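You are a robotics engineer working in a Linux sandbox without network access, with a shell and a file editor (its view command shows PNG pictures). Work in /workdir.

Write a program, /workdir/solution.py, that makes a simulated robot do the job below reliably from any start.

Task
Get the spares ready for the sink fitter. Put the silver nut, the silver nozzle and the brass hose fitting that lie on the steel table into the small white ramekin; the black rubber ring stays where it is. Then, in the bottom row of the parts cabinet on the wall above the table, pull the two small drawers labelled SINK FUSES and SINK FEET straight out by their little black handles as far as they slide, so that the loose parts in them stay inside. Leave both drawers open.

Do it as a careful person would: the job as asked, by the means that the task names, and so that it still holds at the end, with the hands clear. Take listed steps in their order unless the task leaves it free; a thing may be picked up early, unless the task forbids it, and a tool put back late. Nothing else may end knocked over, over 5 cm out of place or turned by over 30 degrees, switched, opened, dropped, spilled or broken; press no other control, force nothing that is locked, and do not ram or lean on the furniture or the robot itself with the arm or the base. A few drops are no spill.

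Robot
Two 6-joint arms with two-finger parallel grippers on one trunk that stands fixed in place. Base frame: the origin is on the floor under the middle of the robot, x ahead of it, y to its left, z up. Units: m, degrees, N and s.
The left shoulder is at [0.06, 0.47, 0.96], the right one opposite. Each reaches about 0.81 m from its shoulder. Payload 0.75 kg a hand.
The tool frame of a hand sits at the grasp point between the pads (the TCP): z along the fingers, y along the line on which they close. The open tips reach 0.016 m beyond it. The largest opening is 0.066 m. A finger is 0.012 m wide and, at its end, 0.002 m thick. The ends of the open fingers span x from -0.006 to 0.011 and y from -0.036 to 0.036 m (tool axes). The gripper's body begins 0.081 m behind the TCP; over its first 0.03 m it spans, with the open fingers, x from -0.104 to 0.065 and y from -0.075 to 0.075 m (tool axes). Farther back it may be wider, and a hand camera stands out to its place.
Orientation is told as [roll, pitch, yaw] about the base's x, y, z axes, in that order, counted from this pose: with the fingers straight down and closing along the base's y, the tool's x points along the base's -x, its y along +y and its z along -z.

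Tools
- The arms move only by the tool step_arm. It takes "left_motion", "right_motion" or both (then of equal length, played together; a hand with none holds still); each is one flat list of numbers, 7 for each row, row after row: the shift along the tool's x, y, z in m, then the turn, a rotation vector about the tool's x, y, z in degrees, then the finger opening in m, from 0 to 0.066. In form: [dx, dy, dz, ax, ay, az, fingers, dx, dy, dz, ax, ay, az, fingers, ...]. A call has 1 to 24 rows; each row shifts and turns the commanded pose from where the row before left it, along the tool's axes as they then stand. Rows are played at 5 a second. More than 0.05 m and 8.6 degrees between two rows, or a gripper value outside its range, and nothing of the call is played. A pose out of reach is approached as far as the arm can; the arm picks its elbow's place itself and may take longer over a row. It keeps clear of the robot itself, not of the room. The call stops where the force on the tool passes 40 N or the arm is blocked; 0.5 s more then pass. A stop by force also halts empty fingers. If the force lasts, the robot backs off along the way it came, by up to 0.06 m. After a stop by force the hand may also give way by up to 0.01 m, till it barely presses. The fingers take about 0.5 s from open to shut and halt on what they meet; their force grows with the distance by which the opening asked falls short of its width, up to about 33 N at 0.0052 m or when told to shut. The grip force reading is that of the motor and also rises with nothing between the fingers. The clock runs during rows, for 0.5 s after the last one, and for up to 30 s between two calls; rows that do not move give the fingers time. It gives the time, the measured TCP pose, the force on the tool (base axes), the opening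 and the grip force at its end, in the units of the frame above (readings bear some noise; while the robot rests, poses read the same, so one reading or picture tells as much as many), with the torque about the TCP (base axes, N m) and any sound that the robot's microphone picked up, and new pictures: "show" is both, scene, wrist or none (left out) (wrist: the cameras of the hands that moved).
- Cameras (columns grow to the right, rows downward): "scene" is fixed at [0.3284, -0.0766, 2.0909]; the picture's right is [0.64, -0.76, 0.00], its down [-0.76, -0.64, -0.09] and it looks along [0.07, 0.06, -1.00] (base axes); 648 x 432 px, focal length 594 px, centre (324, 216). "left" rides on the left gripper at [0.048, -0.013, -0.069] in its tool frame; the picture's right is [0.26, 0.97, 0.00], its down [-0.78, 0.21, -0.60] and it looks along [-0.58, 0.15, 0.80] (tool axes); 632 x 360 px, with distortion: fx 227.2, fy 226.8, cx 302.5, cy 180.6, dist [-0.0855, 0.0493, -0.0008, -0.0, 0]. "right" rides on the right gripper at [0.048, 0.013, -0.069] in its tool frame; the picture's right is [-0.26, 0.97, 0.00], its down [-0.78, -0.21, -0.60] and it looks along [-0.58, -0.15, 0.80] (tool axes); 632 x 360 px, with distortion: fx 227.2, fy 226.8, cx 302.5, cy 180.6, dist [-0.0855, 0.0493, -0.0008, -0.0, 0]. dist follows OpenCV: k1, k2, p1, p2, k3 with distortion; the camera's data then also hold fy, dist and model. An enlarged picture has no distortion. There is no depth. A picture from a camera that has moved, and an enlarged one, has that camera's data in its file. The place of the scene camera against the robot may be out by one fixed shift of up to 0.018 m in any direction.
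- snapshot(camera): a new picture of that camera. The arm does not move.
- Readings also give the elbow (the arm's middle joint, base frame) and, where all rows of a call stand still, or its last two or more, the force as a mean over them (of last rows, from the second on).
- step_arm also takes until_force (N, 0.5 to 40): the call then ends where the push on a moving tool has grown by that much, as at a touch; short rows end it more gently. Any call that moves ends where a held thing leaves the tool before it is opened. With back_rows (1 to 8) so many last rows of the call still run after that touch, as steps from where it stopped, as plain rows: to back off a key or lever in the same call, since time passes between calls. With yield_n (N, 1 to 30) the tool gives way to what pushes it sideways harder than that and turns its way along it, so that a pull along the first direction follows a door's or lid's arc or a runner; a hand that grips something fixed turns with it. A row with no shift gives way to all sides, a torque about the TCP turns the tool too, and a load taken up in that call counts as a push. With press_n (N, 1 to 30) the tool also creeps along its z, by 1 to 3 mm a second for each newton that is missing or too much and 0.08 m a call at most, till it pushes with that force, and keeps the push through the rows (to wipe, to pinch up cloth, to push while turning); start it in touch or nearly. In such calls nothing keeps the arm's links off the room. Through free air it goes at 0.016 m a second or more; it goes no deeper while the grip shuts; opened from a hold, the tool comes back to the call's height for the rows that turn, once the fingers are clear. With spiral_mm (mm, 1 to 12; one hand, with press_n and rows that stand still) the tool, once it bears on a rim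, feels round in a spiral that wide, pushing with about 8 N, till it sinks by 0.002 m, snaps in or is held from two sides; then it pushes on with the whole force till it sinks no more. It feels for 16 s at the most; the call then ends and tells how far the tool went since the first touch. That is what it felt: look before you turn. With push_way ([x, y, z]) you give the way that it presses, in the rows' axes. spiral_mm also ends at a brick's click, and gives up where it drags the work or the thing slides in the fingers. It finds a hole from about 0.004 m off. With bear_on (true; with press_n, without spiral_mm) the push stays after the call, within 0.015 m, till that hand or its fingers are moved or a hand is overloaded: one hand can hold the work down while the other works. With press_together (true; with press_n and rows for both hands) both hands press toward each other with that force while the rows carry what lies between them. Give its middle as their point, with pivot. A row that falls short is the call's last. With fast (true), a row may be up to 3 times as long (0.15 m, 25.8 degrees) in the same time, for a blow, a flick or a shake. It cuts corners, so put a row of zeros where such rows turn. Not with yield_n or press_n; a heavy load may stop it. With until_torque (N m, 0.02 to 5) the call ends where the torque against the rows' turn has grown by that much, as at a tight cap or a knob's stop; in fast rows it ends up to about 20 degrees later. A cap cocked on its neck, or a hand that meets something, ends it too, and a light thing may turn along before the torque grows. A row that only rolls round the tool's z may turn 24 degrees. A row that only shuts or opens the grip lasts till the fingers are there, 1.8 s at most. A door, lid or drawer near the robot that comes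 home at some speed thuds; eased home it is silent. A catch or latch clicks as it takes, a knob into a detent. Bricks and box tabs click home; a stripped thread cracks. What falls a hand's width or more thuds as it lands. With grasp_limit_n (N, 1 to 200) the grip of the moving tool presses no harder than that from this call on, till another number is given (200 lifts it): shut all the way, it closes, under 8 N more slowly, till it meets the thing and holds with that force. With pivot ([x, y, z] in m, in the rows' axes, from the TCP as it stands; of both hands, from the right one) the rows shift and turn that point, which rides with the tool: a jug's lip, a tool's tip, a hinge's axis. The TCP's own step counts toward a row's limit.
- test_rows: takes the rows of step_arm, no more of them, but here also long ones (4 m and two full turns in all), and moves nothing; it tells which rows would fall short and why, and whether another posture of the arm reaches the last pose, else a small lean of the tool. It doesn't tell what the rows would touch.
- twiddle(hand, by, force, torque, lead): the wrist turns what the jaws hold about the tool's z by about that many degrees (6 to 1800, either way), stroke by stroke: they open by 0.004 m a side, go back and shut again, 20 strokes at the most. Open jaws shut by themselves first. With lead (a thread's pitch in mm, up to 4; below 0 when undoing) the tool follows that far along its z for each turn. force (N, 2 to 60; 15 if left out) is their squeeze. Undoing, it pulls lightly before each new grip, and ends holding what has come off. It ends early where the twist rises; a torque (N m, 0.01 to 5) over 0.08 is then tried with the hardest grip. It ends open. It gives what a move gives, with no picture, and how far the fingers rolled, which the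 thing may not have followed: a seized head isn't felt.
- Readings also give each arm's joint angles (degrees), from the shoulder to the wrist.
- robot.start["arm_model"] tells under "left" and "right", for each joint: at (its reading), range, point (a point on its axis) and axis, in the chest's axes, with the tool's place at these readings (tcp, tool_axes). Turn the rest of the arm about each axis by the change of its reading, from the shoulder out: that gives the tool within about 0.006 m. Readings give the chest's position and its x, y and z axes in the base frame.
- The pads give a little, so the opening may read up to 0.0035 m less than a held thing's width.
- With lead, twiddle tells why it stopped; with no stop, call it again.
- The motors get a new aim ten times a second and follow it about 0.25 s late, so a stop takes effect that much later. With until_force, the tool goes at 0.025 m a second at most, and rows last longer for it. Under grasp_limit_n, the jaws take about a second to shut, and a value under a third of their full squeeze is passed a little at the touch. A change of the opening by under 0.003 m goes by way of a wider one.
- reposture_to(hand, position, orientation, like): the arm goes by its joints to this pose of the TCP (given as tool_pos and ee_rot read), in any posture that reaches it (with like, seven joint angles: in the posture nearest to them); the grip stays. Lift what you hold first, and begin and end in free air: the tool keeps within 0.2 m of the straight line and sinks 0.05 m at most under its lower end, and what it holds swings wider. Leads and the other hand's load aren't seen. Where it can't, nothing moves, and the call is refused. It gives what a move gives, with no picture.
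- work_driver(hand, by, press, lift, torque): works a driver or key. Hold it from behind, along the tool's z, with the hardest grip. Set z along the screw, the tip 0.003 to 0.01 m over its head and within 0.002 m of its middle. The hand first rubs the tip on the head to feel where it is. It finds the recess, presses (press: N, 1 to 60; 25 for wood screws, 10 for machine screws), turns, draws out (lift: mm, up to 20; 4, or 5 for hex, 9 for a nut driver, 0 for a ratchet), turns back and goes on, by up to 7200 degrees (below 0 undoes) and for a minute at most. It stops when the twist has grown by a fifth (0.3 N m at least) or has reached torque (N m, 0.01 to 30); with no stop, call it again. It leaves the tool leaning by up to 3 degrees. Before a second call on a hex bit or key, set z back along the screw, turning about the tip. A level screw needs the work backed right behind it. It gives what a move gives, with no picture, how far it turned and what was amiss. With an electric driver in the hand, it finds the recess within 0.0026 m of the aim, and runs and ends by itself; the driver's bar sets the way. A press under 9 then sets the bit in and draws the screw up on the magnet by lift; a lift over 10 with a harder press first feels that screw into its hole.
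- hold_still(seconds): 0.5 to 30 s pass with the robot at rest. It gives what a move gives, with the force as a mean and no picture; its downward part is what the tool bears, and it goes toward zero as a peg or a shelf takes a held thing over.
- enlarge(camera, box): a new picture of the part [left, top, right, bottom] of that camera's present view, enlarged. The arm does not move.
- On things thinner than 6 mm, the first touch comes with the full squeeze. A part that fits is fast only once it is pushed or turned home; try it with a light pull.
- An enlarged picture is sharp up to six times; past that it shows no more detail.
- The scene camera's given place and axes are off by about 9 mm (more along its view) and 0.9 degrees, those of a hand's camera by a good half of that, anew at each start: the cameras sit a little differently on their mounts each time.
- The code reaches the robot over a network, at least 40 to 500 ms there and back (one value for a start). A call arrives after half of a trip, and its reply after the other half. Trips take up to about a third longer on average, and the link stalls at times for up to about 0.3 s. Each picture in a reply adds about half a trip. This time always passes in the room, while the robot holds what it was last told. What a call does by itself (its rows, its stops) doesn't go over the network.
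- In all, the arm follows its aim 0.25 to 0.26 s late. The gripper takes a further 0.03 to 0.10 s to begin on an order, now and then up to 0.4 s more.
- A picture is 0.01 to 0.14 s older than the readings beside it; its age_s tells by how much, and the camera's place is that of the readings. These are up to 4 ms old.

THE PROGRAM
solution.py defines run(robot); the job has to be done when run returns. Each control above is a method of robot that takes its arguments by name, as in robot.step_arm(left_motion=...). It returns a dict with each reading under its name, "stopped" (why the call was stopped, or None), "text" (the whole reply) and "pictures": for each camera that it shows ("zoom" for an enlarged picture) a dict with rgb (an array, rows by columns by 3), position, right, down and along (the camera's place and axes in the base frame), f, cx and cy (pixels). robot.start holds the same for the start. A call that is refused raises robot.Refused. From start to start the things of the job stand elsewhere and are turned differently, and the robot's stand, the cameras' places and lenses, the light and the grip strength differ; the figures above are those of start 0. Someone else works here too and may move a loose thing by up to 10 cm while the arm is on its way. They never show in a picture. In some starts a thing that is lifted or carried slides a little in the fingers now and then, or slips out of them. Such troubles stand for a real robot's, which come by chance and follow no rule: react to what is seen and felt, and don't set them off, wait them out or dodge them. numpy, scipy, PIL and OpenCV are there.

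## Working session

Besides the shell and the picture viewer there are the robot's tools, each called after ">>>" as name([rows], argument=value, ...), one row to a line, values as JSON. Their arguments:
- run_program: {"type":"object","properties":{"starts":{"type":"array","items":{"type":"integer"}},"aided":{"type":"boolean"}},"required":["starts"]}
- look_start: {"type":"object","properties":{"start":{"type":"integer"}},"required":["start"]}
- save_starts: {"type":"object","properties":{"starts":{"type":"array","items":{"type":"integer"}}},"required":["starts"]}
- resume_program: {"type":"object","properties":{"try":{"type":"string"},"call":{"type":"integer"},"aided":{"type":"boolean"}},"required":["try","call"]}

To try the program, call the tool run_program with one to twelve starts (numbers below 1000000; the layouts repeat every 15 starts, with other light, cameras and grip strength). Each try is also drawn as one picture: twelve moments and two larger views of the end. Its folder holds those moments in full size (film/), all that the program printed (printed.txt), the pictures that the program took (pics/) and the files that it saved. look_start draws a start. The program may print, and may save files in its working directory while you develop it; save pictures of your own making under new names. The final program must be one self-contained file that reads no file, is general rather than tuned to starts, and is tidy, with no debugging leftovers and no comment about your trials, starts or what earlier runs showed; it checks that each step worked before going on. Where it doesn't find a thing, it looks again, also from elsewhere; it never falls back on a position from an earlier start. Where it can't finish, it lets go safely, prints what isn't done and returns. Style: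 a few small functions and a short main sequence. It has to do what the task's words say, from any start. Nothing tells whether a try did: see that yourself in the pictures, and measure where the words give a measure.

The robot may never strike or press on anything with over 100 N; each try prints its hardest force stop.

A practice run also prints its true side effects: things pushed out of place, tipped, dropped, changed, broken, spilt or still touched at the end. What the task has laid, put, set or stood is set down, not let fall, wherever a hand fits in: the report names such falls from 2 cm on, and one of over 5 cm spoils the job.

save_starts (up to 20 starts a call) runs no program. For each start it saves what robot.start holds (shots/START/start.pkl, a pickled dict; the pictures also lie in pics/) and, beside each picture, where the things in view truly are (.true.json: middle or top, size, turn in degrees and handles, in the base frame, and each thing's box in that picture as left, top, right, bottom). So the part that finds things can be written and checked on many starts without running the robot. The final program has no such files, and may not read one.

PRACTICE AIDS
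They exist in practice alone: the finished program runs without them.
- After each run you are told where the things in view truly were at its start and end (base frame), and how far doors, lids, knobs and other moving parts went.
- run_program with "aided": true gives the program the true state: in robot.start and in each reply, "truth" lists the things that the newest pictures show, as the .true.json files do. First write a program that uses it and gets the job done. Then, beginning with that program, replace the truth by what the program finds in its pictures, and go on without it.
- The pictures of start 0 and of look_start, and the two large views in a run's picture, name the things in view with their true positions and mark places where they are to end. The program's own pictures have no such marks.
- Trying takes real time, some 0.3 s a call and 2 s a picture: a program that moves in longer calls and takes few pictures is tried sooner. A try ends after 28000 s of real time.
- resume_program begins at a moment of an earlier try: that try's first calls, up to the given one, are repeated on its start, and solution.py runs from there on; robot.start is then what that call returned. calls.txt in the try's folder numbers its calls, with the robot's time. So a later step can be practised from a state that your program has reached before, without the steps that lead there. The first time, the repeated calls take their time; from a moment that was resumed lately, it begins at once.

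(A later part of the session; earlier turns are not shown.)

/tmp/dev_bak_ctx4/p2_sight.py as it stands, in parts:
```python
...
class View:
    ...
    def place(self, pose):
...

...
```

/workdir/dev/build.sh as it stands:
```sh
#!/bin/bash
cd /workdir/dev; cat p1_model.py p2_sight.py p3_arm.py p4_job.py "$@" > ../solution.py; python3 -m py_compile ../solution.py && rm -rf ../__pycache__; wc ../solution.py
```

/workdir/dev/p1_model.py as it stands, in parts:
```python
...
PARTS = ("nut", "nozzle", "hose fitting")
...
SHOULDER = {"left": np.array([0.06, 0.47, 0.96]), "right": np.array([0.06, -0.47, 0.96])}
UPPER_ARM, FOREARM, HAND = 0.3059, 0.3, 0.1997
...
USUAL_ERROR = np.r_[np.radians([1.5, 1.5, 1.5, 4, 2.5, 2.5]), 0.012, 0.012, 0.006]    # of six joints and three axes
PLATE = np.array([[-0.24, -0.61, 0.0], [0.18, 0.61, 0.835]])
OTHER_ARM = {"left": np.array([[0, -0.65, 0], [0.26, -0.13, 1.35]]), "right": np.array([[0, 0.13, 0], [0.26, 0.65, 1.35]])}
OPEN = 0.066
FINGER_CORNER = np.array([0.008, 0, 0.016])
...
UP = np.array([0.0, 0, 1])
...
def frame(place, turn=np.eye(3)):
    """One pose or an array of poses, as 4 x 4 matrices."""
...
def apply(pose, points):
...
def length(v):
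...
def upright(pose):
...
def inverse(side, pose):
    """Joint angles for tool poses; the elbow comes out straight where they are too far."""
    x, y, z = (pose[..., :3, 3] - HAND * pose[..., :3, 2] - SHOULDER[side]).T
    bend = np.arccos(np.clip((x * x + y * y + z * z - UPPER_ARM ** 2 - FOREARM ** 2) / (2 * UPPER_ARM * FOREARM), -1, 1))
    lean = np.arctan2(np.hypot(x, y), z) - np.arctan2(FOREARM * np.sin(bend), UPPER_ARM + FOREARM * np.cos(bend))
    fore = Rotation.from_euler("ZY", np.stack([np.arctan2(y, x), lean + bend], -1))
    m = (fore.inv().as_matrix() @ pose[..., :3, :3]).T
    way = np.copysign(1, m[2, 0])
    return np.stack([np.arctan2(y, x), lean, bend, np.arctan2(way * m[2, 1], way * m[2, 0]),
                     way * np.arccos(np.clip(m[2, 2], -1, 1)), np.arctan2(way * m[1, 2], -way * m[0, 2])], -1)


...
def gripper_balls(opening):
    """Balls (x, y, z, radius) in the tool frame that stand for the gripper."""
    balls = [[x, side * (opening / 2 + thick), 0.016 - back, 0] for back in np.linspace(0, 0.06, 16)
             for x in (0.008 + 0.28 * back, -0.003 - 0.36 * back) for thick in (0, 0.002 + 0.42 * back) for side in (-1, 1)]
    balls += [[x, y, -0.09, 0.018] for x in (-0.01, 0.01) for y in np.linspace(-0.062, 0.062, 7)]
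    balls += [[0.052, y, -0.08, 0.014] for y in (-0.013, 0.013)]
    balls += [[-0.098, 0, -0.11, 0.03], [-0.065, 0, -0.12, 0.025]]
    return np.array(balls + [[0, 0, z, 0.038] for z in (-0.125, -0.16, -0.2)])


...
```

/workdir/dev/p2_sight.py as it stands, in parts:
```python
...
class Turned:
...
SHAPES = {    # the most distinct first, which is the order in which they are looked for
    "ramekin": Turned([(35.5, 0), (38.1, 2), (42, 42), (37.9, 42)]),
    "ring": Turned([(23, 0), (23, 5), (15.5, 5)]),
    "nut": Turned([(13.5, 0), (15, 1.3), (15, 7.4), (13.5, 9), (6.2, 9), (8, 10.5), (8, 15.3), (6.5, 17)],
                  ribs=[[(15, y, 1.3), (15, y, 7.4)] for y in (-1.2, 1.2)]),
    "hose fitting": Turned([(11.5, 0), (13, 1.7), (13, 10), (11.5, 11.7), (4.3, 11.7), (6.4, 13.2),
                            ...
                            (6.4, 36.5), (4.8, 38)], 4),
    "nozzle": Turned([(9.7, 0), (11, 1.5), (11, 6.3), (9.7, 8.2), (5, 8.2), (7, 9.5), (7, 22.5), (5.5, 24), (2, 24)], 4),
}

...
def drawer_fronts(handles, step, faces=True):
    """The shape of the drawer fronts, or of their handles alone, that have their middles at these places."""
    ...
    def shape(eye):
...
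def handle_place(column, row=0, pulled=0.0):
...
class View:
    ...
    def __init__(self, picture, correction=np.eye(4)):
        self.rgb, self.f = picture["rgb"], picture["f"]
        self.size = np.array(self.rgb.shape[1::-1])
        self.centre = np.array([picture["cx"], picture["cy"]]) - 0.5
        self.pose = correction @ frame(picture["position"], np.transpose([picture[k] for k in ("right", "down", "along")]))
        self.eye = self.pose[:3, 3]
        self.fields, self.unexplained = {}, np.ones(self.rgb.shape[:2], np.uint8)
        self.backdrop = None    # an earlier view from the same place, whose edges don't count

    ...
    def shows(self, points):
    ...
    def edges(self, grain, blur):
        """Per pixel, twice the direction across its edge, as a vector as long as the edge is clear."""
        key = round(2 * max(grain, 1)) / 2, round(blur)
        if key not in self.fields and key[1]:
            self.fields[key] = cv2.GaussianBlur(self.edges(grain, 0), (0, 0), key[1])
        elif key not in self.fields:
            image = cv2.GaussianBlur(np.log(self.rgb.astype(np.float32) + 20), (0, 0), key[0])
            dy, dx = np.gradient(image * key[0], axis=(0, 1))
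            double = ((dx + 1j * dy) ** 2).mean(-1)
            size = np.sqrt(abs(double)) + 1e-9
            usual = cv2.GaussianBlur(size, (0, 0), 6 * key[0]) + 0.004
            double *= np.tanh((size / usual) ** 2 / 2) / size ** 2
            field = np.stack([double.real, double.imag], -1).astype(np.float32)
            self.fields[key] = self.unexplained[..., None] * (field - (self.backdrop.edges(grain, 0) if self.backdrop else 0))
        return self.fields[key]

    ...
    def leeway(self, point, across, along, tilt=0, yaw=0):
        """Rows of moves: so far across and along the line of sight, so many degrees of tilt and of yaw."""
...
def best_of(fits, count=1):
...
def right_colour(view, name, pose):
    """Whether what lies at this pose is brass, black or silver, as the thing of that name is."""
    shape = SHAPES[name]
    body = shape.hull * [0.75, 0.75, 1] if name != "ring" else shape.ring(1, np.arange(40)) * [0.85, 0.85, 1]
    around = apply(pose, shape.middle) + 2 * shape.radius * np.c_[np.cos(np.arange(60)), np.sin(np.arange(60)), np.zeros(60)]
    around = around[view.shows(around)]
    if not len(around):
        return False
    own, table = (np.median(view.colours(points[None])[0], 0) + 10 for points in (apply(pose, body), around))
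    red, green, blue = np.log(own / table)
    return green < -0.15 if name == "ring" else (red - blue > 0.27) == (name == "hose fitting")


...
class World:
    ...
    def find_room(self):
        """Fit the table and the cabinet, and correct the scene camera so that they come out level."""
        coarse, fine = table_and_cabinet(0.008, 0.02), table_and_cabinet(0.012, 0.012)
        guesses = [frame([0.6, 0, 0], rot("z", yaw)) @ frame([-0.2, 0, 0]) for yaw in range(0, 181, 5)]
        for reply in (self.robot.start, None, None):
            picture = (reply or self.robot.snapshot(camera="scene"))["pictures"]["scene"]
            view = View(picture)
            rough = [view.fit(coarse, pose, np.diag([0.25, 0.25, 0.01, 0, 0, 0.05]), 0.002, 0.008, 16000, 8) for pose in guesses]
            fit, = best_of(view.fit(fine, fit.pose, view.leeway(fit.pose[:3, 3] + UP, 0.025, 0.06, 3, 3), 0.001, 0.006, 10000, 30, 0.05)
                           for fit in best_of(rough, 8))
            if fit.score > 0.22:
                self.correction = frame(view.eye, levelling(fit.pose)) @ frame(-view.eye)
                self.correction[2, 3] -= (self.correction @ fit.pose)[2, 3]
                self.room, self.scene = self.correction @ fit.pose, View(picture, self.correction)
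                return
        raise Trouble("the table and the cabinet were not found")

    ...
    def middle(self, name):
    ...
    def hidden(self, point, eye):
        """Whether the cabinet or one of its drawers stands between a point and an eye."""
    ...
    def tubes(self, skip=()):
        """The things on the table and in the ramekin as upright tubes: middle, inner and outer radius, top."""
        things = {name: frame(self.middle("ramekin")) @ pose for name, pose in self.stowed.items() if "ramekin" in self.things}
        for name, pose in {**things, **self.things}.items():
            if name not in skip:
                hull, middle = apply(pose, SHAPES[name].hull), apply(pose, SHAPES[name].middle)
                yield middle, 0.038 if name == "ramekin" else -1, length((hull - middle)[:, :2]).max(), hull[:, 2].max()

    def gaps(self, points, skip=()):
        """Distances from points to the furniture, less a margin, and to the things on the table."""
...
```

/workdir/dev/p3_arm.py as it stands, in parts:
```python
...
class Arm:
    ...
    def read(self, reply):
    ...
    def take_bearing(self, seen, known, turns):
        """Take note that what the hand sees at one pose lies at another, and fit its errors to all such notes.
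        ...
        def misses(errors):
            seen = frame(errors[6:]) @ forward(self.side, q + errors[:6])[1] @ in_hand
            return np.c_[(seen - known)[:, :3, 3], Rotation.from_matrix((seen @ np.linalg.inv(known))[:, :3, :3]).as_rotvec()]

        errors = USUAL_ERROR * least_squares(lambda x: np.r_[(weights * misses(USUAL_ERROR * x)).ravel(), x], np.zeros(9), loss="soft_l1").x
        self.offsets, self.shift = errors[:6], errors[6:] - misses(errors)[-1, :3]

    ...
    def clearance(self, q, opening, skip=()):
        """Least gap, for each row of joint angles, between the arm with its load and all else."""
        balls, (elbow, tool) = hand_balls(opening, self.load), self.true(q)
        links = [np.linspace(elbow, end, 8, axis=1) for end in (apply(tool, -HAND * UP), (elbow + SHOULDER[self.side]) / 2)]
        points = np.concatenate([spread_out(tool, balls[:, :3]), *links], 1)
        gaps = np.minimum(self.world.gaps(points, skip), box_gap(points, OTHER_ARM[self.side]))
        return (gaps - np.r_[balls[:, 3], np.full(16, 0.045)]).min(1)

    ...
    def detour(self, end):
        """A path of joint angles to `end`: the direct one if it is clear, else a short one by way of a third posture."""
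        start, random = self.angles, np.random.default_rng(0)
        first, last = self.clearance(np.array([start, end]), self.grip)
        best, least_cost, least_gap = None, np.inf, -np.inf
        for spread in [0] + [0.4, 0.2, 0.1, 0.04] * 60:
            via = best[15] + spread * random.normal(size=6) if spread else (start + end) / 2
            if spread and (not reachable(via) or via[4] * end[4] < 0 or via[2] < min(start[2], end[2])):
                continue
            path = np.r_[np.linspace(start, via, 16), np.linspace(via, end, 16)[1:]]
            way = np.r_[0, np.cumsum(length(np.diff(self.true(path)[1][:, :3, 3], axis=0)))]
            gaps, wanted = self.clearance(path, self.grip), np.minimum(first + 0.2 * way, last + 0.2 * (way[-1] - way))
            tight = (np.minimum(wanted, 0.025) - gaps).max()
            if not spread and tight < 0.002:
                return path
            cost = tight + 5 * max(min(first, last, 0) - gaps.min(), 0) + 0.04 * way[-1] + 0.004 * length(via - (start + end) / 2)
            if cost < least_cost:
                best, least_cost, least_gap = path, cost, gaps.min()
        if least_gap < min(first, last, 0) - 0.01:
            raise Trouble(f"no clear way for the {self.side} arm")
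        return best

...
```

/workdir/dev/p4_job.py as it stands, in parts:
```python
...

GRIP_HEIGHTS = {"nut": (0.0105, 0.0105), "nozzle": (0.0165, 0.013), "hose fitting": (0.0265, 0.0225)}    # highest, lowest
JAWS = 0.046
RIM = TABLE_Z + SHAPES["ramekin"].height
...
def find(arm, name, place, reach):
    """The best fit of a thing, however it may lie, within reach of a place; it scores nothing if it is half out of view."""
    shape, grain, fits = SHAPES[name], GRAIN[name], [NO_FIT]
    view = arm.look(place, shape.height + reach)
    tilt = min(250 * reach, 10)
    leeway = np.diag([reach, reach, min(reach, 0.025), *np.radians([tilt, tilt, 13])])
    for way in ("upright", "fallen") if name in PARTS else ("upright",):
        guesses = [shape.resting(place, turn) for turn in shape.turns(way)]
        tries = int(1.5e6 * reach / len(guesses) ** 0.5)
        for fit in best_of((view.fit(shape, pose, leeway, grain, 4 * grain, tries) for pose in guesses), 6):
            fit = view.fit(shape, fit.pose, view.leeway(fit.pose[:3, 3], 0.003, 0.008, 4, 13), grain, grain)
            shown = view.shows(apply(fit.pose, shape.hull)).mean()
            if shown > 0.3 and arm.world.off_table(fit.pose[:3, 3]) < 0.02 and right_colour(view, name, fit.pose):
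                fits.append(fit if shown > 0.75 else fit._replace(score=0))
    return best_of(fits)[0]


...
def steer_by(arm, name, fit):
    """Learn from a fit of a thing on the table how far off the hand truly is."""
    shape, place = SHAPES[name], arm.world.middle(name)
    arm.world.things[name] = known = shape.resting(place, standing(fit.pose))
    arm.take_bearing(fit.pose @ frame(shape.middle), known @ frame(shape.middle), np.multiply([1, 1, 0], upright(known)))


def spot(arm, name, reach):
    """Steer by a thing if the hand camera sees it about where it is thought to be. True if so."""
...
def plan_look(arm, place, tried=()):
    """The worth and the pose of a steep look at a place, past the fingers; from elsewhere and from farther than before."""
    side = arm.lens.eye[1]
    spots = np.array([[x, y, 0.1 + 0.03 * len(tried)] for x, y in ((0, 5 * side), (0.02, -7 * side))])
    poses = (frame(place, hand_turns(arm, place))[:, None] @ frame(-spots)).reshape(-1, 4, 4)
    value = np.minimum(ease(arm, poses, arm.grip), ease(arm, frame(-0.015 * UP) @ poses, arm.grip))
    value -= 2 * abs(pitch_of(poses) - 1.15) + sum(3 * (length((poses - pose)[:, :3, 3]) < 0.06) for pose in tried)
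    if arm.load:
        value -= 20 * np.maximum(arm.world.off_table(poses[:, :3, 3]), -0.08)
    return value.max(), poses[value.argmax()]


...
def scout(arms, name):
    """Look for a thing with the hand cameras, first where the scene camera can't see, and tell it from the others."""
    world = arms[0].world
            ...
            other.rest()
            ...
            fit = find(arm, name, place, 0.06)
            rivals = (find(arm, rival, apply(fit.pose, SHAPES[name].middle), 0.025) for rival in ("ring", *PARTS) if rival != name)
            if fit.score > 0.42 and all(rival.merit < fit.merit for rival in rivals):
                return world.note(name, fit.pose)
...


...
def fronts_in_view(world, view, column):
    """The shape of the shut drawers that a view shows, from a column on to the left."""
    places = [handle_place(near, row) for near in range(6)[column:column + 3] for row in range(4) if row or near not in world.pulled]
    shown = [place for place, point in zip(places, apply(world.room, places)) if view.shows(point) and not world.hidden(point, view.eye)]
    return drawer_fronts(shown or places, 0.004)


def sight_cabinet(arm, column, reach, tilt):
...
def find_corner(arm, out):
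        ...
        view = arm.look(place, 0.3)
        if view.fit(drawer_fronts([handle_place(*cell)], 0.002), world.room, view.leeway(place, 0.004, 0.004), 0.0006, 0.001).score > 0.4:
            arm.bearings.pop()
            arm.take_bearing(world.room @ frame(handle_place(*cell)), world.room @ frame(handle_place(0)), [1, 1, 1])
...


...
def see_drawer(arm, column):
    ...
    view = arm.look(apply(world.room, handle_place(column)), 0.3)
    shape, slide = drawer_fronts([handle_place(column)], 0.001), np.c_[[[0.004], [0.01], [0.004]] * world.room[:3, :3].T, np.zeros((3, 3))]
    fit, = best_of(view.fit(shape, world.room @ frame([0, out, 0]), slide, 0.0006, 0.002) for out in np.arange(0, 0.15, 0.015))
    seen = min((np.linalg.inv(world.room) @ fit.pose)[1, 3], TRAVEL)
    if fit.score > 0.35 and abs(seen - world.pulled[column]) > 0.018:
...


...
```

```bash
cd /workdir/dev; cat ed.py; mkdir -p old/v16b; cp p?_*.py old/v16b/; python3 - <<'E'
def sub(f,a,b):
    s=open(f).read(); assert s.count(a)==1,(f,a,s.count(a)); open(f,'w').write(s.replace(a,b))
f='p1_model.py'
sub(f,'''OTHER_ARM = {"left": np.array([[0, -0.65, 0], [0.26, -0.13, 1.35]]), "right": np.array([[0, 0.13, 0], [0.26, 0.65, 1.35]])}''',
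'''OTHER_ARM = {"left": np.array([[0, -0.65, 0], [0.26, -0.13, 1.35]]),
             "right": np.array([[0, 0.13, 0], [0.26, 0.65, 1.35]])}''')
sub(f,'''    bend = np.arccos(np.clip((x * x + y * y + z * z - UPPER_ARM ** 2 - FOREARM ** 2) / (2 * UPPER_ARM * FOREARM), -1, 1))
''','''    cosine = (x * x + y * y + z * z - UPPER_ARM ** 2 - FOREARM ** 2) / (2 * UPPER_ARM * FOREARM)
    bend = np.arccos(np.clip(cosine, -1, 1))
''')
sub(f,'''    balls = [[x, side * (opening / 2 + thick), 0.016 - back, 0] for back in np.linspace(0, 0.06, 16)
             for x in (0.008 + 0.28 * back, -0.003 - 0.36 * back) for thick in (0, 0.002 + 0.42 * back) for side in (-1, 1)]
''','''    balls = [[x, side * (opening / 2 + thick), 0.016 - back, 0]
             for back in np.linspace(0, 0.06, 16) for x in (0.008 + 0.28 * back, -0.003 - 0.36 * back)
             for thick in (0, 0.002 + 0.42 * back) for side in (-1, 1)]
''')
f='p2_sight.py'
sub(f,'''(5, 8.2), (7, 9.5), (7, 22.5), (5.5, 24), (2, 24)], 4),''','''(5, 8.2),
                      (7, 9.5), (7, 22.5), (5.5, 24), (2, 24)], 4),''')
sub(f,'''        self.pose = correction @ frame(picture["position"], np.transpose([picture[k] for k in ("right", "down", "along")]))
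''','''        axes = np.transpose([picture[axis] for axis in ("right", "down", "along")])
        self.pose = correction @ frame(picture["position"], axes)
''')
sub(f,'''            self.fields[key] = self.unexplained[..., None] * (field - (self.backdrop.edges(grain, 0) if self.backdrop else 0))
''','''            old = self.backdrop.edges(grain, 0) if self.backdrop else 0
            self.fields[key] = self.unexplained[..., None] * (field - old)
''')
sub(f,'''    around = apply(pose, shape.middle) + 2 * shape.radius * np.c_[np.cos(np.arange(60)), np.sin(np.arange(60)), np.zeros(60)]
''','''    angles = np.arange(60)
    around = apply(pose, shape.middle) + 2 * shape.radius * np.c_[np.cos(angles), np.sin(angles), 0 * angles]
''')
sub(f,'''            rough = [view.fit(coarse, pose, np.diag([0.25, 0.25, 0.01, 0, 0, 0.05]), 0.002, 0.008, 16000, 8) for pose in guesses]
            fit, = best_of(view.fit(fine, fit.pose, view.leeway(fit.pose[:3, 3] + UP, 0.025, 0.06, 3, 3), 0.001, 0.006, 10000, 30, 0.05)
                           for fit in best_of(rough, 8))
''','''            rough = best_of((view.fit(coarse, pose, wide, 0.002, 0.008, 16000, 8) for pose in guesses), 8)
            fit, = best_of(view.fit(fine, pose, view.leeway(pose[:3, 3] + UP, 0.025, 0.06, 3, 3),
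                                    0.001, 0.006, 10000, 30, toll=0.05) for _, _, pose in rough)
''')
sub(f,'''        for reply in (self.robot.start, None, None):
''','''        wide = np.diag([0.25, 0.25, 0.01, 0, 0, 0.05])
        for reply in (self.robot.start, None, None):
''')
sub(f,'''        things = {name: frame(self.middle("ramekin")) @ pose for name, pose in self.stowed.items() if "ramekin" in self.things}
        for name, pose in {**things, **self.things}.items():
''','''        stowed = self.stowed if "ramekin" in self.things else {}
        inside = {name: frame(self.middle("ramekin")) @ pose for name, pose in stowed.items()}
        for name, pose in {**inside, **self.things}.items():
''')
f='p3_arm.py'
sub(f,'''            return np.c_[(seen - known)[:, :3, 3], Rotation.from_matrix((seen @ np.linalg.inv(known))[:, :3, :3]).as_rotvec()]

        errors = USUAL_ERROR * least_squares(lambda x: np.r_[(weights * misses(USUAL_ERROR * x)).ravel(), x], np.zeros(9), loss="soft_l1").x
''','''            twist = Rotation.from_matrix((seen @ np.linalg.inv(known))[:, :3, :3])
            return np.c_[(seen - known)[:, :3, 3], twist.as_rotvec()]

        def residuals(shares):
            return np.r_[(weights * misses(USUAL_ERROR * shares)).ravel(), shares]

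        errors = USUAL_ERROR * least_squares(residuals, np.zeros(9), loss="soft_l1").x
''')
sub(f,'''        links = [np.linspace(elbow, end, 8, axis=1) for end in (apply(tool, -HAND * UP), (elbow + SHOULDER[self.side]) / 2)]
''','''        wrist, upper_arm = apply(tool, -HAND * UP), (elbow + SHOULDER[self.side]) / 2
        links = [np.linspace(elbow, end, 8, axis=1) for end in (wrist, upper_arm)]
''')
sub(f,'''else a short one by way of a third posture."""''','''else a short one round by a third posture."""''')
sub(f,'''            cost = tight + 5 * max(min(first, last, 0) - gaps.min(), 0) + 0.04 * way[-1] + 0.004 * length(via - (start + end) / 2)
''','''            overlap = max(min(first, last, 0) - gaps.min(), 0)
            cost = tight + 5 * overlap + 0.04 * way[-1] + 0.004 * length(via - (start + end) / 2)
''')
f='p4_job.py'
sub(f,'''GRIP_HEIGHTS = {"nut": (0.0105, 0.0105), "nozzle": (0.0165, 0.013), "hose fitting": (0.0265, 0.0225)}    # highest, lowest
''','''# How high over the table the fingertips grip an upright part, with a shallow and with a steep hand.
GRIP_HEIGHTS = {"nut": (0.0105, 0.0105), "nozzle": (0.0165, 0.013), "hose fitting": (0.0265, 0.0225)}
''')
sub(f,'''within reach of a place; it scores nothing if it is half out of view."""''','''within reach of a place. Half out of view, it scores nothing."""''')
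sub(f,'''    arm.take_bearing(fit.pose @ frame(shape.middle), known @ frame(shape.middle), np.multiply([1, 1, 0], upright(known)))
''','''    turns = [1, 1, 0] if upright(known) else [0, 0, 0]
    arm.take_bearing(fit.pose @ frame(shape.middle), known @ frame(shape.middle), turns)
''')
sub(f,'''past the fingers; from elsewhere and from farther than before."""''','''past the fingers; each try is from a new, farther spot."""''')
sub(f,'''            rivals = (find(arm, rival, apply(fit.pose, SHAPES[name].middle), 0.025) for rival in ("ring", *PARTS) if rival != name)
''','''            middle = apply(fit.pose, SHAPES[name].middle)
            rivals = (find(arm, rival, middle, 0.025) for rival in ("ring", *PARTS) if rival != name)
''')
sub(f,'''    places = [handle_place(near, row) for near in range(6)[column:column + 3] for row in range(4) if row or near not in world.pulled]
    shown = [place for place, point in zip(places, apply(world.room, places)) if view.shows(point) and not world.hidden(point, view.eye)]
''','''    places = [handle_place(near, row) for near in range(6)[column:column + 3] for row in range(4)
              if row or near not in world.pulled]
    shown = [place for place, point in zip(places, apply(world.room, places))
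             if view.shows(point) and not world.hidden(point, view.eye)]
''')
sub(f,'''        if view.fit(drawer_fronts([handle_place(*cell)], 0.002), world.room, view.leeway(place, 0.004, 0.004), 0.0006, 0.001).score > 0.4:
''','''        shape = drawer_fronts([handle_place(*cell)], 0.002)
        if view.fit(shape, world.room, view.leeway(place, 0.004, 0.004), 0.0006, 0.001).score > 0.4:
''')
sub(f,'''    shape, slide = drawer_fronts([handle_place(column)], 0.001), np.c_[[[0.004], [0.01], [0.004]] * world.room[:3, :3].T, np.zeros((3, 3))]
    fit, = best_of(view.fit(shape, world.room @ frame([0, out, 0]), slide, 0.0006, 0.002) for out in np.arange(0, 0.15, 0.015))
''','''    shape = drawer_fronts([handle_place(column)], 0.001)
    slide = np.c_[[[0.004], [0.01], [0.004]] * world.room[:3, :3].T, np.zeros((3, 3))]
    guesses = [world.room @ frame([0, out, 0]) for out in np.arange(0, 0.15, 0.015)]
    fit, = best_of(view.fit(shape, pose, slide, 0.0006, 0.002) for pose in guesses)
''')
E
cat p?_*.py | awk 'length>120' ; ./build.sh x_log.py; export OMP_NUM_THREADS=1 OPENBLAS_NUM_THREADS=1; timeout 560 python3 t_flow.py 3 2>&1 | tail -8 | cut -c1-200
```

```text
def sub(f,pairs):
    s=open(f).read()
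    for a,b in pairs:
        assert s.count(a)==1,(f,a,s.count(a))
        s=s.replace(a,b)
    open(f,'w').write(s)
def between(f,a,b,new):
    s=open(f).read(); i=s.index(a); j=s.index(b,i+1); open(f,'w').write(s[:i]+new+s[j:])
 1455  8741 75115 ../solution.py
Not done: SINK FUSES is not fully open; SINK FEET is not fully open.
```

>>> run_program(starts=[600,601,602,603,604,605,606,607])

```text
start 600: the program ran to its end; ended at 358 s after 210 calls; force stops 0; side effects: none; picture: runs/028_start600/film.png
truly, at the start (base frame, m): wash arm nut middle [0.391, -0.103, 0.888], turned 12.0 degrees; ramekin middle [0.607, 0.069, 0.901], turned 56.0 degrees; rinse nozzle middle [0.543, 0.163, 0.892], turned 50.0 degrees; hose tail middle [0.52, -0.115, 0.899], turned 121.0 degrees; sink fuses drawer middle [0.618, -0.148, 1.223], slid to -0.0 (shut 0.0, open 0.13); sink feet drawer middle [0.544, -0.222, 1.223], slid to -0.0 (shut 0.0, open 0.13); measuring jug middle [0.408, 0.691, 0.945], turned 45.0 degrees; sponge middle [0.53, 0.629, 0.896]; can crusher ram middle [0.349, -0.448, 1.201], slid to 0.0 (shut 0.0, open 0.112)
truly, at the end (base frame, m): wash arm nut middle [0.623, 0.061, 0.894], turned 46.0 degrees; ramekin middle [0.608, 0.07, 0.901], turned 56.0 degrees; rinse nozzle middle [0.597, 0.086, 0.898], turned 37.0 degrees; hose tail middle [0.595, 0.062, 0.905], turned 126.0 degrees; sink fuses drawer middle [0.526, -0.056, 1.223], slid to 0.13 (shut 0.0, open 0.13); sink feet drawer middle [0.452, -0.13, 1.223], slid to 0.13 (shut 0.0, open 0.13); can crusher ram middle [0.349, -0.448, 1.201], slid to 0.0 (shut 0.0, open 0.112); levelling foot middle [0.437, -0.102, 1.23], turned 59.0 degrees; cartridge fuse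 middle [0.511, -0.028, 1.227], turned -170.0 degrees
truly, parts that move: sink fuses drawer slides from 0 (shut) to 130 (open) mm: -0 at the start, -0 to 130 on the way, 130 at the end; sink feet drawer slides from 0 (shut) to 130 (open) mm: -0 at the start, -0 to 130 on the way, 130 at the end; can crusher ram slides from 0 (shut) to 112 (open) mm: 0 at the start, 0 to 0 on the way, 0 at the end; sink tails drawer slides from 0 (shut) to 130 (open) mm: 0 at the start, 0 to 0 on the way, 0 at the end; glass feet drawer slides from 0 (shut) to 130 (open) mm: 0 at the start, 0 to 0 on the way, 0 at the end; glass fuses drawer slides from 0 (shut) to 130 (open) mm: -0 at the start, -0 to -0 on the way, -0 at the end; sink seals drawer slides from 0 (shut) to 130 (open) mm: 0 at the start, 0 to 0 on the way, 0 at the end; glass tails drawer slides from 0 (shut) to 130 (open) mm: 0 at the start, 0 to 0 on the way, 0 at the end
All done.

start 601: the program ran to its end; ended at 436 s after 219 calls; force stops 0; side effects: none; picture: runs/028_start601/film.png
truly, at the start (base frame, m): wash arm nut middle [0.386, -0.024, 0.888], turned 113.0 degrees; ramekin middle [0.524, 0.064, 0.901], turned 97.0 degrees; rinse nozzle middle [0.46, -0.185, 0.892], turned -100.0 degrees; hose tail middle [0.544, -0.122, 0.899], turned 106.0 degrees; sink fuses drawer middle [0.618, -0.148, 1.223], slid to -0.0 (shut 0.0, open 0.13); sink feet drawer middle [0.544, -0.222, 1.223], slid to -0.0 (shut 0.0, open 0.13); measuring jug middle [0.408, 0.691, 0.945], turned 45.0 degrees; sponge middle [0.53, 0.629, 0.896]; can crusher ram middle [0.349, -0.448, 1.201], slid to 0.0 (shut 0.0, open 0.112)
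truly, at the end (base frame, m): wash arm nut middle [0.523, 0.059, 0.894], turned 131.0 degrees; ramekin middle [0.513, 0.069, 0.901], turned 93.0 degrees; rinse nozzle middle [0.524, 0.086, 0.898], turned -85.0 degrees; hose tail middle [0.499, 0.077, 0.905], turned 128.0 degrees; sink fuses drawer middle [0.526, -0.056, 1.223], slid to 0.13 (shut 0.0, open 0.13); sink feet drawer middle [0.452, -0.13, 1.223], slid to 0.13 (shut 0.0, open 0.13); can crusher ram middle [0.349, -0.448, 1.201], slid to 0.0 (shut 0.0, open 0.112); levelling foot middle [0.437, -0.102, 1.23], turned 59.0 degrees
truly, parts that move: sink fuses drawer slides from 0 (shut) to 130 (open) mm: -0 at the start, -0 to 130 on the way, 130 at the end; sink feet drawer slides from 0 (shut) to 130 (open) mm: -0 at the start, -0 to 130 on the way, 130 at the end; can crusher ram slides from 0 (shut) to 112 (open) mm: 0 at the start, 0 to 0 on the way, 0 at the end; glass feet drawer slides from 0 (shut) to 130 (open) mm: 0 at the start, 0 to 0 on the way, 0 at the end; sink tails drawer slides from 0 (shut) to 130 (open) mm: 0 at the start, 0 to 0 on the way, 0 at the end; glass fuses drawer slides from 0 (shut) to 130 (open) mm: -0 at the start, -0 to -0 on the way, -0 at the end; sink seals drawer slides from 0 (shut) to 130 (open) mm: 0 at the start, 0 to 0 on the way, 0 at the end; glass tails drawer slides from 0 (shut) to 130 (open) mm: 0 at the start, 0 to 0 on the way, 0 at the end
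All done.

start 602: the program ran to its end; ended at 385 s after 190 calls; force stops 0; side effects: none; picture: runs/028_start602/film.png
truly, at the start (base frame, m): wash arm nut middle [0.373, -0.091, 0.888], turned 32.0 degrees; ramekin middle [0.664, -0.107, 0.901], turned 38.0 degrees; rinse nozzle middle [0.421, -0.001, 0.892], turned 86.0 degrees; hose tail middle [0.501, -0.164, 0.899], turned 147.0 degrees; sink fuses drawer middle [0.618, -0.148, 1.223], slid to -0.0 (shut 0.0, open 0.13); sink feet drawer middle [0.544, -0.222, 1.223], slid to -0.0 (shut 0.0, open 0.13); measuring jug middle [0.408, 0.691, 0.945], turned 45.0 degrees; sponge middle [0.53, 0.629, 0.896]; can crusher ram middle [0.349, -0.448, 1.201], slid to 0.0 (shut 0.0, open 0.112)
truly, at the end (base frame, m): wash arm nut middle [0.675, -0.096, 0.894], turned 12.0 degrees; ramekin middle [0.661, -0.105, 0.901], turned 37.0 degrees; rinse nozzle middle [0.646, -0.096, 0.898], turned 57.0 degrees; hose tail middle [0.653, -0.12, 0.905], turned 138.0 degrees; sink fuses drawer middle [0.526, -0.056, 1.223], slid to 0.13 (shut 0.0, open 0.13); sink feet drawer middle [0.452, -0.13, 1.223], slid to 0.13 (shut 0.0, open 0.13); can crusher ram middle [0.349, -0.448, 1.201], slid to 0.0 (shut 0.0, open 0.112)
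truly, parts that move: sink fuses drawer slides from 0 (shut) to 130 (open) mm: -0 at the start, -0 to 130 on the way, 130 at the end; sink feet drawer slides from 0 (shut) to 130 (open) mm: -0 at the start, -0 to 130 on the way, 130 at the end; can crusher ram slides from 0 (shut) to 112 (open) mm: 0 at the start, 0 to 0 on the way, 0 at the end; glass feet drawer slides from 0 (shut) to 130 (open) mm: 0 at the start, 0 to 0 on the way, 0 at the end; sink tails drawer slides from 0 (shut) to 130 (open) mm: 0 at the start, 0 to 0 on the way, 0 at the end; glass fuses drawer slides from 0 (shut) to 130 (open) mm: -0 at the start, -0 to -0 on the way, -0 at the end; sink seals drawer slides from 0 (shut) to 130 (open) mm: 0 at the start, 0 to 0 on the way, 0 at the end; glass tails drawer slides from 0 (shut) to 130 (open) mm: 0 at the start, 0 to 0 on the way, 0 at the end
All done.

start 603: the program ran to its end; ended at 346 s after 196 calls; force stops 0; side effects: none; picture: runs/028_start603/film.png
truly, at the start (base frame, m): wash arm nut middle [0.467, 0.086, 0.888], turned 168.0 degrees; ramekin middle [0.573, 0.156, 0.901], turned 89.0 degrees; rinse nozzle middle [0.5, 0.039, 0.892], turned 34.0 degrees; hose tail middle [0.442, -0.062, 0.899], turned 152.0 degrees; sink fuses drawer middle [0.618, -0.148, 1.223], slid to -0.0 (shut 0.0, open 0.13); sink feet drawer middle [0.544, -0.222, 1.223], slid to -0.0 (shut 0.0, open 0.13); measuring jug middle [0.408, 0.691, 0.945], turned 45.0 degrees; sponge middle [0.53, 0.629, 0.896]; can crusher ram middle [0.349, -0.448, 1.201], slid to 0.0 (shut 0.0, open 0.112)
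truly, at the end (base frame, m): wash arm nut middle [0.584, 0.148, 0.894], turned -178.0 degrees; ramekin middle [0.572, 0.154, 0.901], turned 88.0 degrees; rinse nozzle middle [0.556, 0.168, 0.898], turned 46.0 degrees; hose tail middle [0.556, 0.144, 0.905], turned -165.0 degrees; sink fuses drawer middle [0.526, -0.056, 1.223], slid to 0.13 (shut 0.0, open 0.13); sink feet drawer middle [0.452, -0.13, 1.223], slid to 0.13 (shut 0.0, open 0.13); can crusher ram middle [0.349, -0.448, 1.201], slid to 0.0 (shut 0.0, open 0.112); levelling foot middle [0.437, -0.102, 1.23], turned 59.0 degrees; cartridge fuse middle [0.51, -0.028, 1.227], turned -169.0 degrees
truly, parts that move: sink fuses drawer slides from 0 (shut) to 130 (open) mm: -0 at the start, -0 to 130 on the way, 130 at the end; sink feet drawer slides from 0 (shut) to 130 (open) mm: -0 at the start, -0 to 130 on the way, 130 at the end; can crusher ram slides from 0 (shut) to 112 (open) mm: 0 at the start, 0 to 0 on the way, 0 at the end; sink tails drawer slides from 0 (shut) to 130 (open) mm: 0 at the start, 0 to 0 on the way, 0 at the end; sink seals drawer slides from 0 (shut) to 130 (open) mm: 0 at the start, 0 to 0 on the way, 0 at the end; sink nuts drawer slides from 0 (shut) to 130 (open) mm: -0 at the start, -0 to -0 on the way, -0 at the end; glass seals drawer slides from 0 (shut) to 130 (open) mm: 0 at the start, 0 to 0 on the way, 0 at the end; sink nozzles drawer slides from 0 (shut) to 130 (open) mm: 0 at the start, 0 to 0 on the way, 0 at the end
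All done.

start 604: the program ran to its end; ended at 418 s after 191 calls; force stops 0; side effects: none; picture: runs/028_start604/film.png
truly, at the start (base frame, m): wash arm nut middle [0.433, -0.065, 0.888], turned -118.0 degrees; ramekin middle [0.562, 0.056, 0.901], turned 39.0 degrees; rinse nozzle middle [0.527, -0.047, 0.892], turned -101.0 degrees; hose tail middle [0.658, -0.051, 0.899], turned -172.0 degrees; sink fuses drawer middle [0.653, -0.183, 1.223], slid to -0.0 (shut 0.0, open 0.13); sink feet drawer middle [0.579, -0.257, 1.223], slid to -0.0 (shut 0.0, open 0.13); can crusher ram middle [0.384, -0.483, 1.201], slid to 0.0 (shut 0.0, open 0.112); glass feet drawer middle [0.579, -0.257, 1.308], slid to 0.0 (shut 0.0, open 0.13); measuring jug middle [0.443, 0.655, 0.945], turned 45.0 degrees; glass fuses drawer middle [0.653, -0.183, 1.308], slid to -0.0 (shut 0.0, open 0.13); pot feet drawer middle [0.579, -0.257, 1.393], slid to -0.0 (shut 0.0, open 0.13); sponge middle [0.566, 0.594, 0.896]; sink tails drawer middle [0.728, -0.109, 1.223], slid to 0.0 (shut 0.0, open 0.13); pot fuses drawer middle [0.653, -0.183, 1.393], slid to -0.0 (shut 0.0, open 0.13); glass tails drawer middle [0.728, -0.109, 1.308], slid to 0.0 (shut 0.0, open 0.13)
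truly, at the end (base frame, m): wash arm nut middle [0.574, 0.049, 0.894], turned -102.0 degrees; ramekin middle [0.559, 0.057, 0.901], turned 39.0 degrees; rinse nozzle middle [0.56, 0.078, 0.898], turned -88.0 degrees; hose tail middle [0.544, 0.044, 0.905], turned -160.0 degrees; sink fuses drawer middle [0.562, -0.091, 1.223], slid to 0.13 (shut 0.0, open 0.13); sink feet drawer middle [0.487, -0.166, 1.223], slid to 0.13 (shut 0.0, open 0.13); levelling foot middle [0.473, -0.137, 1.23], turned 59.0 degrees; can crusher ram middle [0.384, -0.483, 1.201], slid to 0.0 (shut 0.0, open 0.112)
truly, parts that move: sink fuses drawer slides from 0 (shut) to 130 (open) mm: -0 at the start, -0 to 130 on the way, 130 at the end; sink feet drawer slides from 0 (shut) to 130 (open) mm: -0 at the start, -0 to 130 on the way, 130 at the end; can crusher ram slides from 0 (shut) to 112 (open) mm: 0 at the start, 0 to 0 on the way, 0 at the end; glass feet drawer slides from 0 (shut) to 130 (open) mm: 0 at the start, 0 to 0 on the way, 0 at the end; glass fuses drawer slides from 0 (shut) to 130 (open) mm: -0 at the start, -0 to -0 on the way, -0 at the end; pot feet drawer slides from 0 (shut) to 130 (open) mm: -0 at the start, -0 to -0 on the way, -0 at the end; sink tails drawer slides from 0 (shut) to 130 (open) mm: 0 at the start, 0 to 0 on the way, 0 at the end; pot fuses drawer slides from 0 (shut) to 130 (open) mm: -0 at the start, -0 to -0 on the way, -0 at the end
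All done.

start 605: the program ran to its end; ended at 418 s after 201 calls; force stops 0; side effects: none; picture: runs/028_start605/film.png
truly, at the start (base frame, m): wash arm nut middle [0.344, -0.102, 0.888], turned 46.0 degrees; ramekin middle [0.635, 0.023, 0.901], turned 132.0 degrees; rinse nozzle middle [0.556, -0.059, 0.892], turned 87.0 degrees; hose tail middle [0.443, -0.073, 0.899], turned 161.0 degrees; sink fuses drawer middle [0.618, -0.148, 1.223], slid to -0.0 (shut 0.0, open 0.13); sink feet drawer middle [0.544, -0.222, 1.223], slid to -0.0 (shut 0.0, open 0.13); can crusher ram middle [0.349, -0.448, 1.201], slid to 0.0 (shut 0.0, open 0.112); measuring jug middle [0.408, 0.691, 0.945], turned 45.0 degrees; sponge middle [0.53, 0.629, 0.896]; glass feet drawer middle [0.544, -0.222, 1.308], slid to 0.0 (shut 0.0, open 0.13)
truly, at the end (base frame, m): wash arm nut middle [0.643, 0.01, 0.894], turned 68.0 degrees; ramekin middle [0.635, 0.023, 0.901], turned 132.0 degrees; rinse nozzle middle [0.615, 0.025, 0.898], turned 95.0 degrees; hose tail middle [0.634, 0.039, 0.905], turned 178.0 degrees; sink fuses drawer middle [0.526, -0.056, 1.223], slid to 0.13 (shut 0.0, open 0.13); sink feet drawer middle [0.452, -0.13, 1.223], slid to 0.13 (shut 0.0, open 0.13); can crusher ram middle [0.349, -0.448, 1.201], slid to 0.0 (shut 0.0, open 0.112); levelling foot middle [0.437, -0.102, 1.23], turned 59.0 degrees
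truly, parts that move: sink fuses drawer slides from 0 (shut) to 130 (open) mm: -0 at the start, -0 to 130 on the way, 130 at the end; sink feet drawer slides from 0 (shut) to 130 (open) mm: -0 at the start, -0 to 130 on the way, 130 at the end; can crusher ram slides from 0 (shut) to 112 (open) mm: 0 at the start, 0 to 0 on the way, 0 at the end; glass feet drawer slides from 0 (shut) to 130 (open) mm: 0 at the start, 0 to 0 on the way, 0 at the end; sink tails drawer slides from 0 (shut) to 130 (open) mm: 0 at the start, 0 to 0 on the way, 0 at the end; glass fuses drawer slides from 0 (shut) to 130 (open) mm: -0 at the start, -0 to -0 on the way, -0 at the end; sink seals drawer slides from 0 (shut) to 130 (open) mm: 0 at the start, 0 to 0 on the way, 0 at the end; sink nuts drawer slides from 0 (shut) to 130 (open) mm: -0 at the start, -0 to -0 on the way, -0 at the end
All done.

start 606: the program ran to its end; ended at 363 s after 184 calls; force stops 0; side effects: none; picture: runs/028_start606/film.png
truly, at the start (base frame, m): wash arm nut middle [0.426, -0.12, 0.888], turned -110.0 degrees; ramekin middle [0.636, 0.015, 0.901], turned -51.0 degrees; rinse nozzle middle [0.519, 0.001, 0.892], turned -94.0 degrees; hose tail middle [0.495, -0.048, 0.899], turned 81.0 degrees; sink fuses drawer middle [0.689, -0.219, 1.223], slid to -0.0 (shut 0.0, open 0.13); sink feet drawer middle [0.615, -0.293, 1.223], slid to -0.0 (shut 0.0, open 0.13); can crusher ram middle [0.419, -0.518, 1.201], slid to 0.0 (shut 0.0, open 0.112); measuring jug middle [0.479, 0.62, 0.945], turned 45.0 degrees; can crusher lever middle [0.412, -0.511, 1.469], turned to 0.0 degrees (shut 0.0, open 100.0); glass feet drawer middle [0.615, -0.293, 1.308], slid to 0.0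 (shut 0.0, open 0.13); sponge middle [0.601, 0.559, 0.896]; pot feet drawer middle [0.615, -0.293, 1.393], slid to -0.0 (shut 0.0, open 0.13)
truly, at the end (base frame, m): wash arm nut middle [0.649, 0.007, 0.894], turned -84.0 degrees; ramekin middle [0.637, 0.014, 0.901], turned -51.0 degrees; rinse nozzle middle [0.622, 0.001, 0.898], turned -100.0 degrees; hose tail middle [0.624, 0.03, 0.905], turned 92.0 degrees; sink fuses drawer middle [0.597, -0.127, 1.223], slid to 0.13 (shut 0.0, open 0.13); sink feet drawer middle [0.523, -0.201, 1.223], slid to 0.13 (shut 0.0, open 0.13); levelling foot middle [0.508, -0.172, 1.23], turned 59.0 degrees; can crusher ram middle [0.419, -0.518, 1.201], slid to 0.0 (shut 0.0, open 0.112)
truly, parts that move: sink fuses drawer slides from 0 (shut) to 130 (open) mm: -0 at the start, -0 to 130 on the way, 130 at the end; sink feet drawer slides from 0 (shut) to 130 (open) mm: -0 at the start, -0 to 130 on the way, 130 at the end; can crusher ram slides from 0 (shut) to 112 (open) mm: 0 at the start, 0 to 0 on the way, 0 at the end; can crusher lever turns from 0 (shut) to 100 (open) degrees: 0 at the start, 0 to 0 on the way, 0 at the end; glass feet drawer slides from 0 (shut) to 130 (open) mm: 0 at the start, 0 to 0 on the way, 0 at the end; pot feet drawer slides from 0 (shut) to 130 (open) mm: -0 at the start, -0 to -0 on the way, -0 at the end; sink tails drawer slides from 0 (shut) to 130 (open) mm: 0 at the start, 0 to 0 on the way, 0 at the end; sink seals drawer slides from 0 (shut) to 130 (open) mm: 0 at the start, 0 to 0 on the way, 0 at the end
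All done.

start 607: the program ran to its end; ended at 433 s after 238 calls; force stops 0; side effects: none; picture: runs/028_start607/film.png
truly, at the start (base frame, m): wash arm nut middle [0.532, 0.076, 0.888], turned 160.0 degrees; ramekin middle [0.669, 0.139, 0.901], turned -44.0 degrees; rinse nozzle middle [0.465, -0.03, 0.892], turned -114.0 degrees; hose tail middle [0.646, -0.046, 0.899], turned 56.0 degrees; sink fuses drawer middle [0.618, -0.148, 1.223], slid to -0.0 (shut 0.0, open 0.13); sink feet drawer middle [0.544, -0.222, 1.223], slid to -0.0 (shut 0.0, open 0.13); measuring jug middle [0.408, 0.691, 0.945], turned 45.0 degrees; sponge middle [0.53, 0.629, 0.896]; can crusher ram middle [0.349, -0.448, 1.201], slid to 0.0 (shut 0.0, open 0.112)
truly, at the end (base frame, m): wash arm nut middle [0.677, 0.137, 0.894], turned 169.0 degrees; ramekin middle [0.667, 0.142, 0.901], turned -43.0 degrees; rinse nozzle middle [0.648, 0.137, 0.898], turned -74.0 degrees; hose tail middle [0.661, 0.16, 0.905], turned 72.0 degrees; sink fuses drawer middle [0.526, -0.056, 1.223], slid to 0.13 (shut 0.0, open 0.13); sink feet drawer middle [0.452, -0.13, 1.223], slid to 0.13 (shut 0.0, open 0.13); can crusher ram middle [0.349, -0.448, 1.201], slid to 0.0 (shut 0.0, open 0.112); levelling foot middle [0.437, -0.102, 1.23], turned 59.0 degrees; cartridge fuse middle [0.511, -0.028, 1.227], turned -170.0 degrees
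truly, parts that move: sink fuses drawer slides from 0 (shut) to 130 (open) mm: -0 at the start, -0 to 130 on the way, 130 at the end; sink feet drawer slides from 0 (shut) to 130 (open) mm: -0 at the start, -0 to 130 on the way, 130 at the end; can crusher ram slides from 0 (shut) to 112 (open) mm: 0 at the start, 0 to 0 on the way, 0 at the end; sink tails drawer slides from 0 (shut) to 130 (open) mm: 0 at the start, 0 to 0 on the way, 0 at the end; sink seals drawer slides from 0 (shut) to 130 (open) mm: 0 at the start, 0 to 0 on the way, 0 at the end; glass fuses drawer slides from 0 (shut) to 130 (open) mm: -0 at the start, -0 to -0 on the way, -0 at the end; glass tails drawer slides from 0 (shut) to 130 (open) mm: 0 at the start, 0 to 0 on the way, 0 at the end; glass feet drawer slides from 0 (shut) to 130 (open) mm: 0 at the start, 0 to 0 on the way, 0 at the end
All done.
```

```bash
cd /workdir/dev; for d in ../runs/028_*; do echo "## $d"; grep -E "SOUND|STOP|PRINT|lower|draw_out" $d/trace.txt | cut -c1-130 | sed -E 's/ +/ /g; s/lead.*F/F/'; done
```

```text
## ../runs/028_start600
[ 48 82.7] lower miss [-1.3 -0.4 1.2] F [1.1, -1.5, -0.8] w 0.0141 bend 41
[ 91 146.0] lower miss [ 2.2 -1.2 -0.1] F [-3.0, 2.4, -2.1] w 0.0121 bend 37
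[132 219.3] lower miss [-1.7 -0.3 -2.9] F [-1.3, -1.2, -1.5] w 0.0115 bend 40
[177 300.4] draw_out True felt 0.1284 F [-7.8, -17.7, -3.1] w 0.0074 bend 53
[202 342.6] draw_out True felt 0.1279 F [2.8, 7.8, 3.3] w 0.0073 bend 83
[210 358.0] PRINT All done.
## ../runs/028_start601
[ 57 99.9] lower miss [-0.2 -0.2 1.5] F [9.5, -10.0, 0.6] w 0.028 bend 54
[ 99 178.5] lower miss [-1. -2.1 -4.4] F [11.7, 14.8, -0.3] w 0.0123 bend 42
[137 273.0] lower miss [-1.7 0.2 -3.5] F [1.0, 1.7, -2.5] w 0.0111 bend 45
[187 372.4] draw_out True felt 0.1278 F [7.7, 6.8, 3.1] w 0.0074 bend 50
[211 418.8] draw_out True felt 0.1273 F [5.5, -5.6, 0.3] w 0.0074 bend 82
[219 435.4] PRINT All done.
## ../runs/028_start602
[ 44 70.0] lower miss [-0.3 1. -1.9] F [19.0, 12.6, 2.1] w 0.0146 bend 39
[ 79 150.8] lower miss [-1.9 0.2 -2.9] F [17.6, 13.1, 2.5] w 0.0121 bend 42
[112 229.2] lower miss [-0.6 -2. -1.5] F [18.7, 13.5, 2.2] w 0.0112 bend 46
[156 328.0] draw_out True felt 0.1276 F [2.3, 1.3, -0.9] w 0.0073 bend 52
[182 369.5] draw_out True felt 0.1273 F [-3.0, -0.1, 0.4] w 0.0078 bend 82
[190 384.5] PRINT All done.
## ../runs/028_start603
[ 43 76.5] lower miss [-1.5 0.9 -0.6] F [-15.7, 9.9, -5.0] w 0.0143 bend 51
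[ 79 136.4] lower miss [-1.5 0.1 1.4] F [4.4, -2.0, -2.9] w 0.0123 bend 47
[116 200.5] lower miss [-1.3 1.2 6.3] F [-12.4, 7.3, -5.3] w 0.0114 bend 47
[162 282.6] draw_out True felt 0.1287 F [6.7, 11.1, 1.3] w 0.0045 bend 50
[188 329.9] draw_out True felt 0.1290 F [5.4, 0.8, -0.5] w 0.0043 bend 81
[196 346.2] PRINT All done.
## ../runs/028_start604
[ 38 85.1] lower miss [-0.2 -1.3 -0.8] F [15.9, -13.4, 3.5] w 0.0144 bend 41
[ 75 165.4] lower miss [-0.8 1.7 0. ] F [-4.0, -5.0, -1.4] w 0.0124 bend 38
[114 252.3] lower miss [ 0.2 -0.6 -2. ] F [10.6, 11.5, -1.7] w 0.0115 bend 46
[158 349.2] draw_out True felt 0.1287 F [-3.6, 0.0, -0.4] w 0.0074 bend 56
[183 400.2] draw_out True felt 0.1284 F [1.4, 0.5, 0.4] w 0.0074 bend 87
[191 417.8] PRINT All done.
## ../runs/028_start605
[ 42 83.8] lower miss [ 0.2 -0.8 0.2] F [-2.6, 3.0, -1.2] w 0.0143 bend 42
[ 80 154.5] lower miss [-0.9 -0.7 3.7] F [-8.7, 6.4, -4.3] w 0.0124 bend 42
[123 254.8] lower miss [-0. 1.4 -1.8] F [-15.1, 10.9, -3.5] w 0.0112 bend 47
[167 356.9] draw_out True felt 0.1279 F [-3.3, -14.7, -4.1] w 0.0072 bend 46
[183 381.1] STOP stopped in row 1 (right hand): the arm was blocked (hand on something outside); the commanded pose is now the
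[193 402.0] draw_out True felt 0.1272 F [2.4, -5.5, -3.7] w 0.0074 bend 80
[201 417.8] PRINT All done.
## ../runs/028_start606
[ 38 77.7] lower miss [ 0.7 -0.4 0. ] F [5.2, -4.0, -1.6] w 0.0144 bend 35
[ 72 138.4] lower miss [-0.9 0.2 0.7] F [-10.7, -7.5, -3.1] w 0.0123 bend 39
[109 214.7] lower miss [ 0.3 -0.5 0.9] F [-4.5, 3.3, -2.6] w 0.0114 bend 41
[152 299.6] draw_out True felt 0.1285 F [0.3, -3.0, 0.6] w 0.0071 bend 62
[176 345.1] draw_out True felt 0.1288 F [4.1, 6.4, 2.6] w 0.0072 bend 90
[184 362.9] PRINT All done.
## ../runs/028_start607
[ 40 78.0] lower miss [-0.2 -0.3 1.4] F [6.5, -3.2, -0.4] w 0.0278 bend 44
[ 83 145.0] lower miss [-0.8 1.2 2.5] F [-12.5, 8.1, -6.0] w 0.0124 bend 40
[120 222.7] lower miss [ 1.5 -0.3 3.1] F [-5.3, -4.2, -1.9] w 0.0114 bend 47
[158 291.7] lower miss [-0.5 1.3 -0.5] F [-10.8, 5.0, -5.2] w 0.0115 bend 42
[207 376.6] draw_out True felt 0.1286 F [-0.9, -7.5, 0.1] w 0.0075 bend 54
[230 416.4] draw_out True felt 0.1284 F [-3.6, -1.9, 0.2] w 0.0075 bend 82
[238 432.5] PRINT All done.
```

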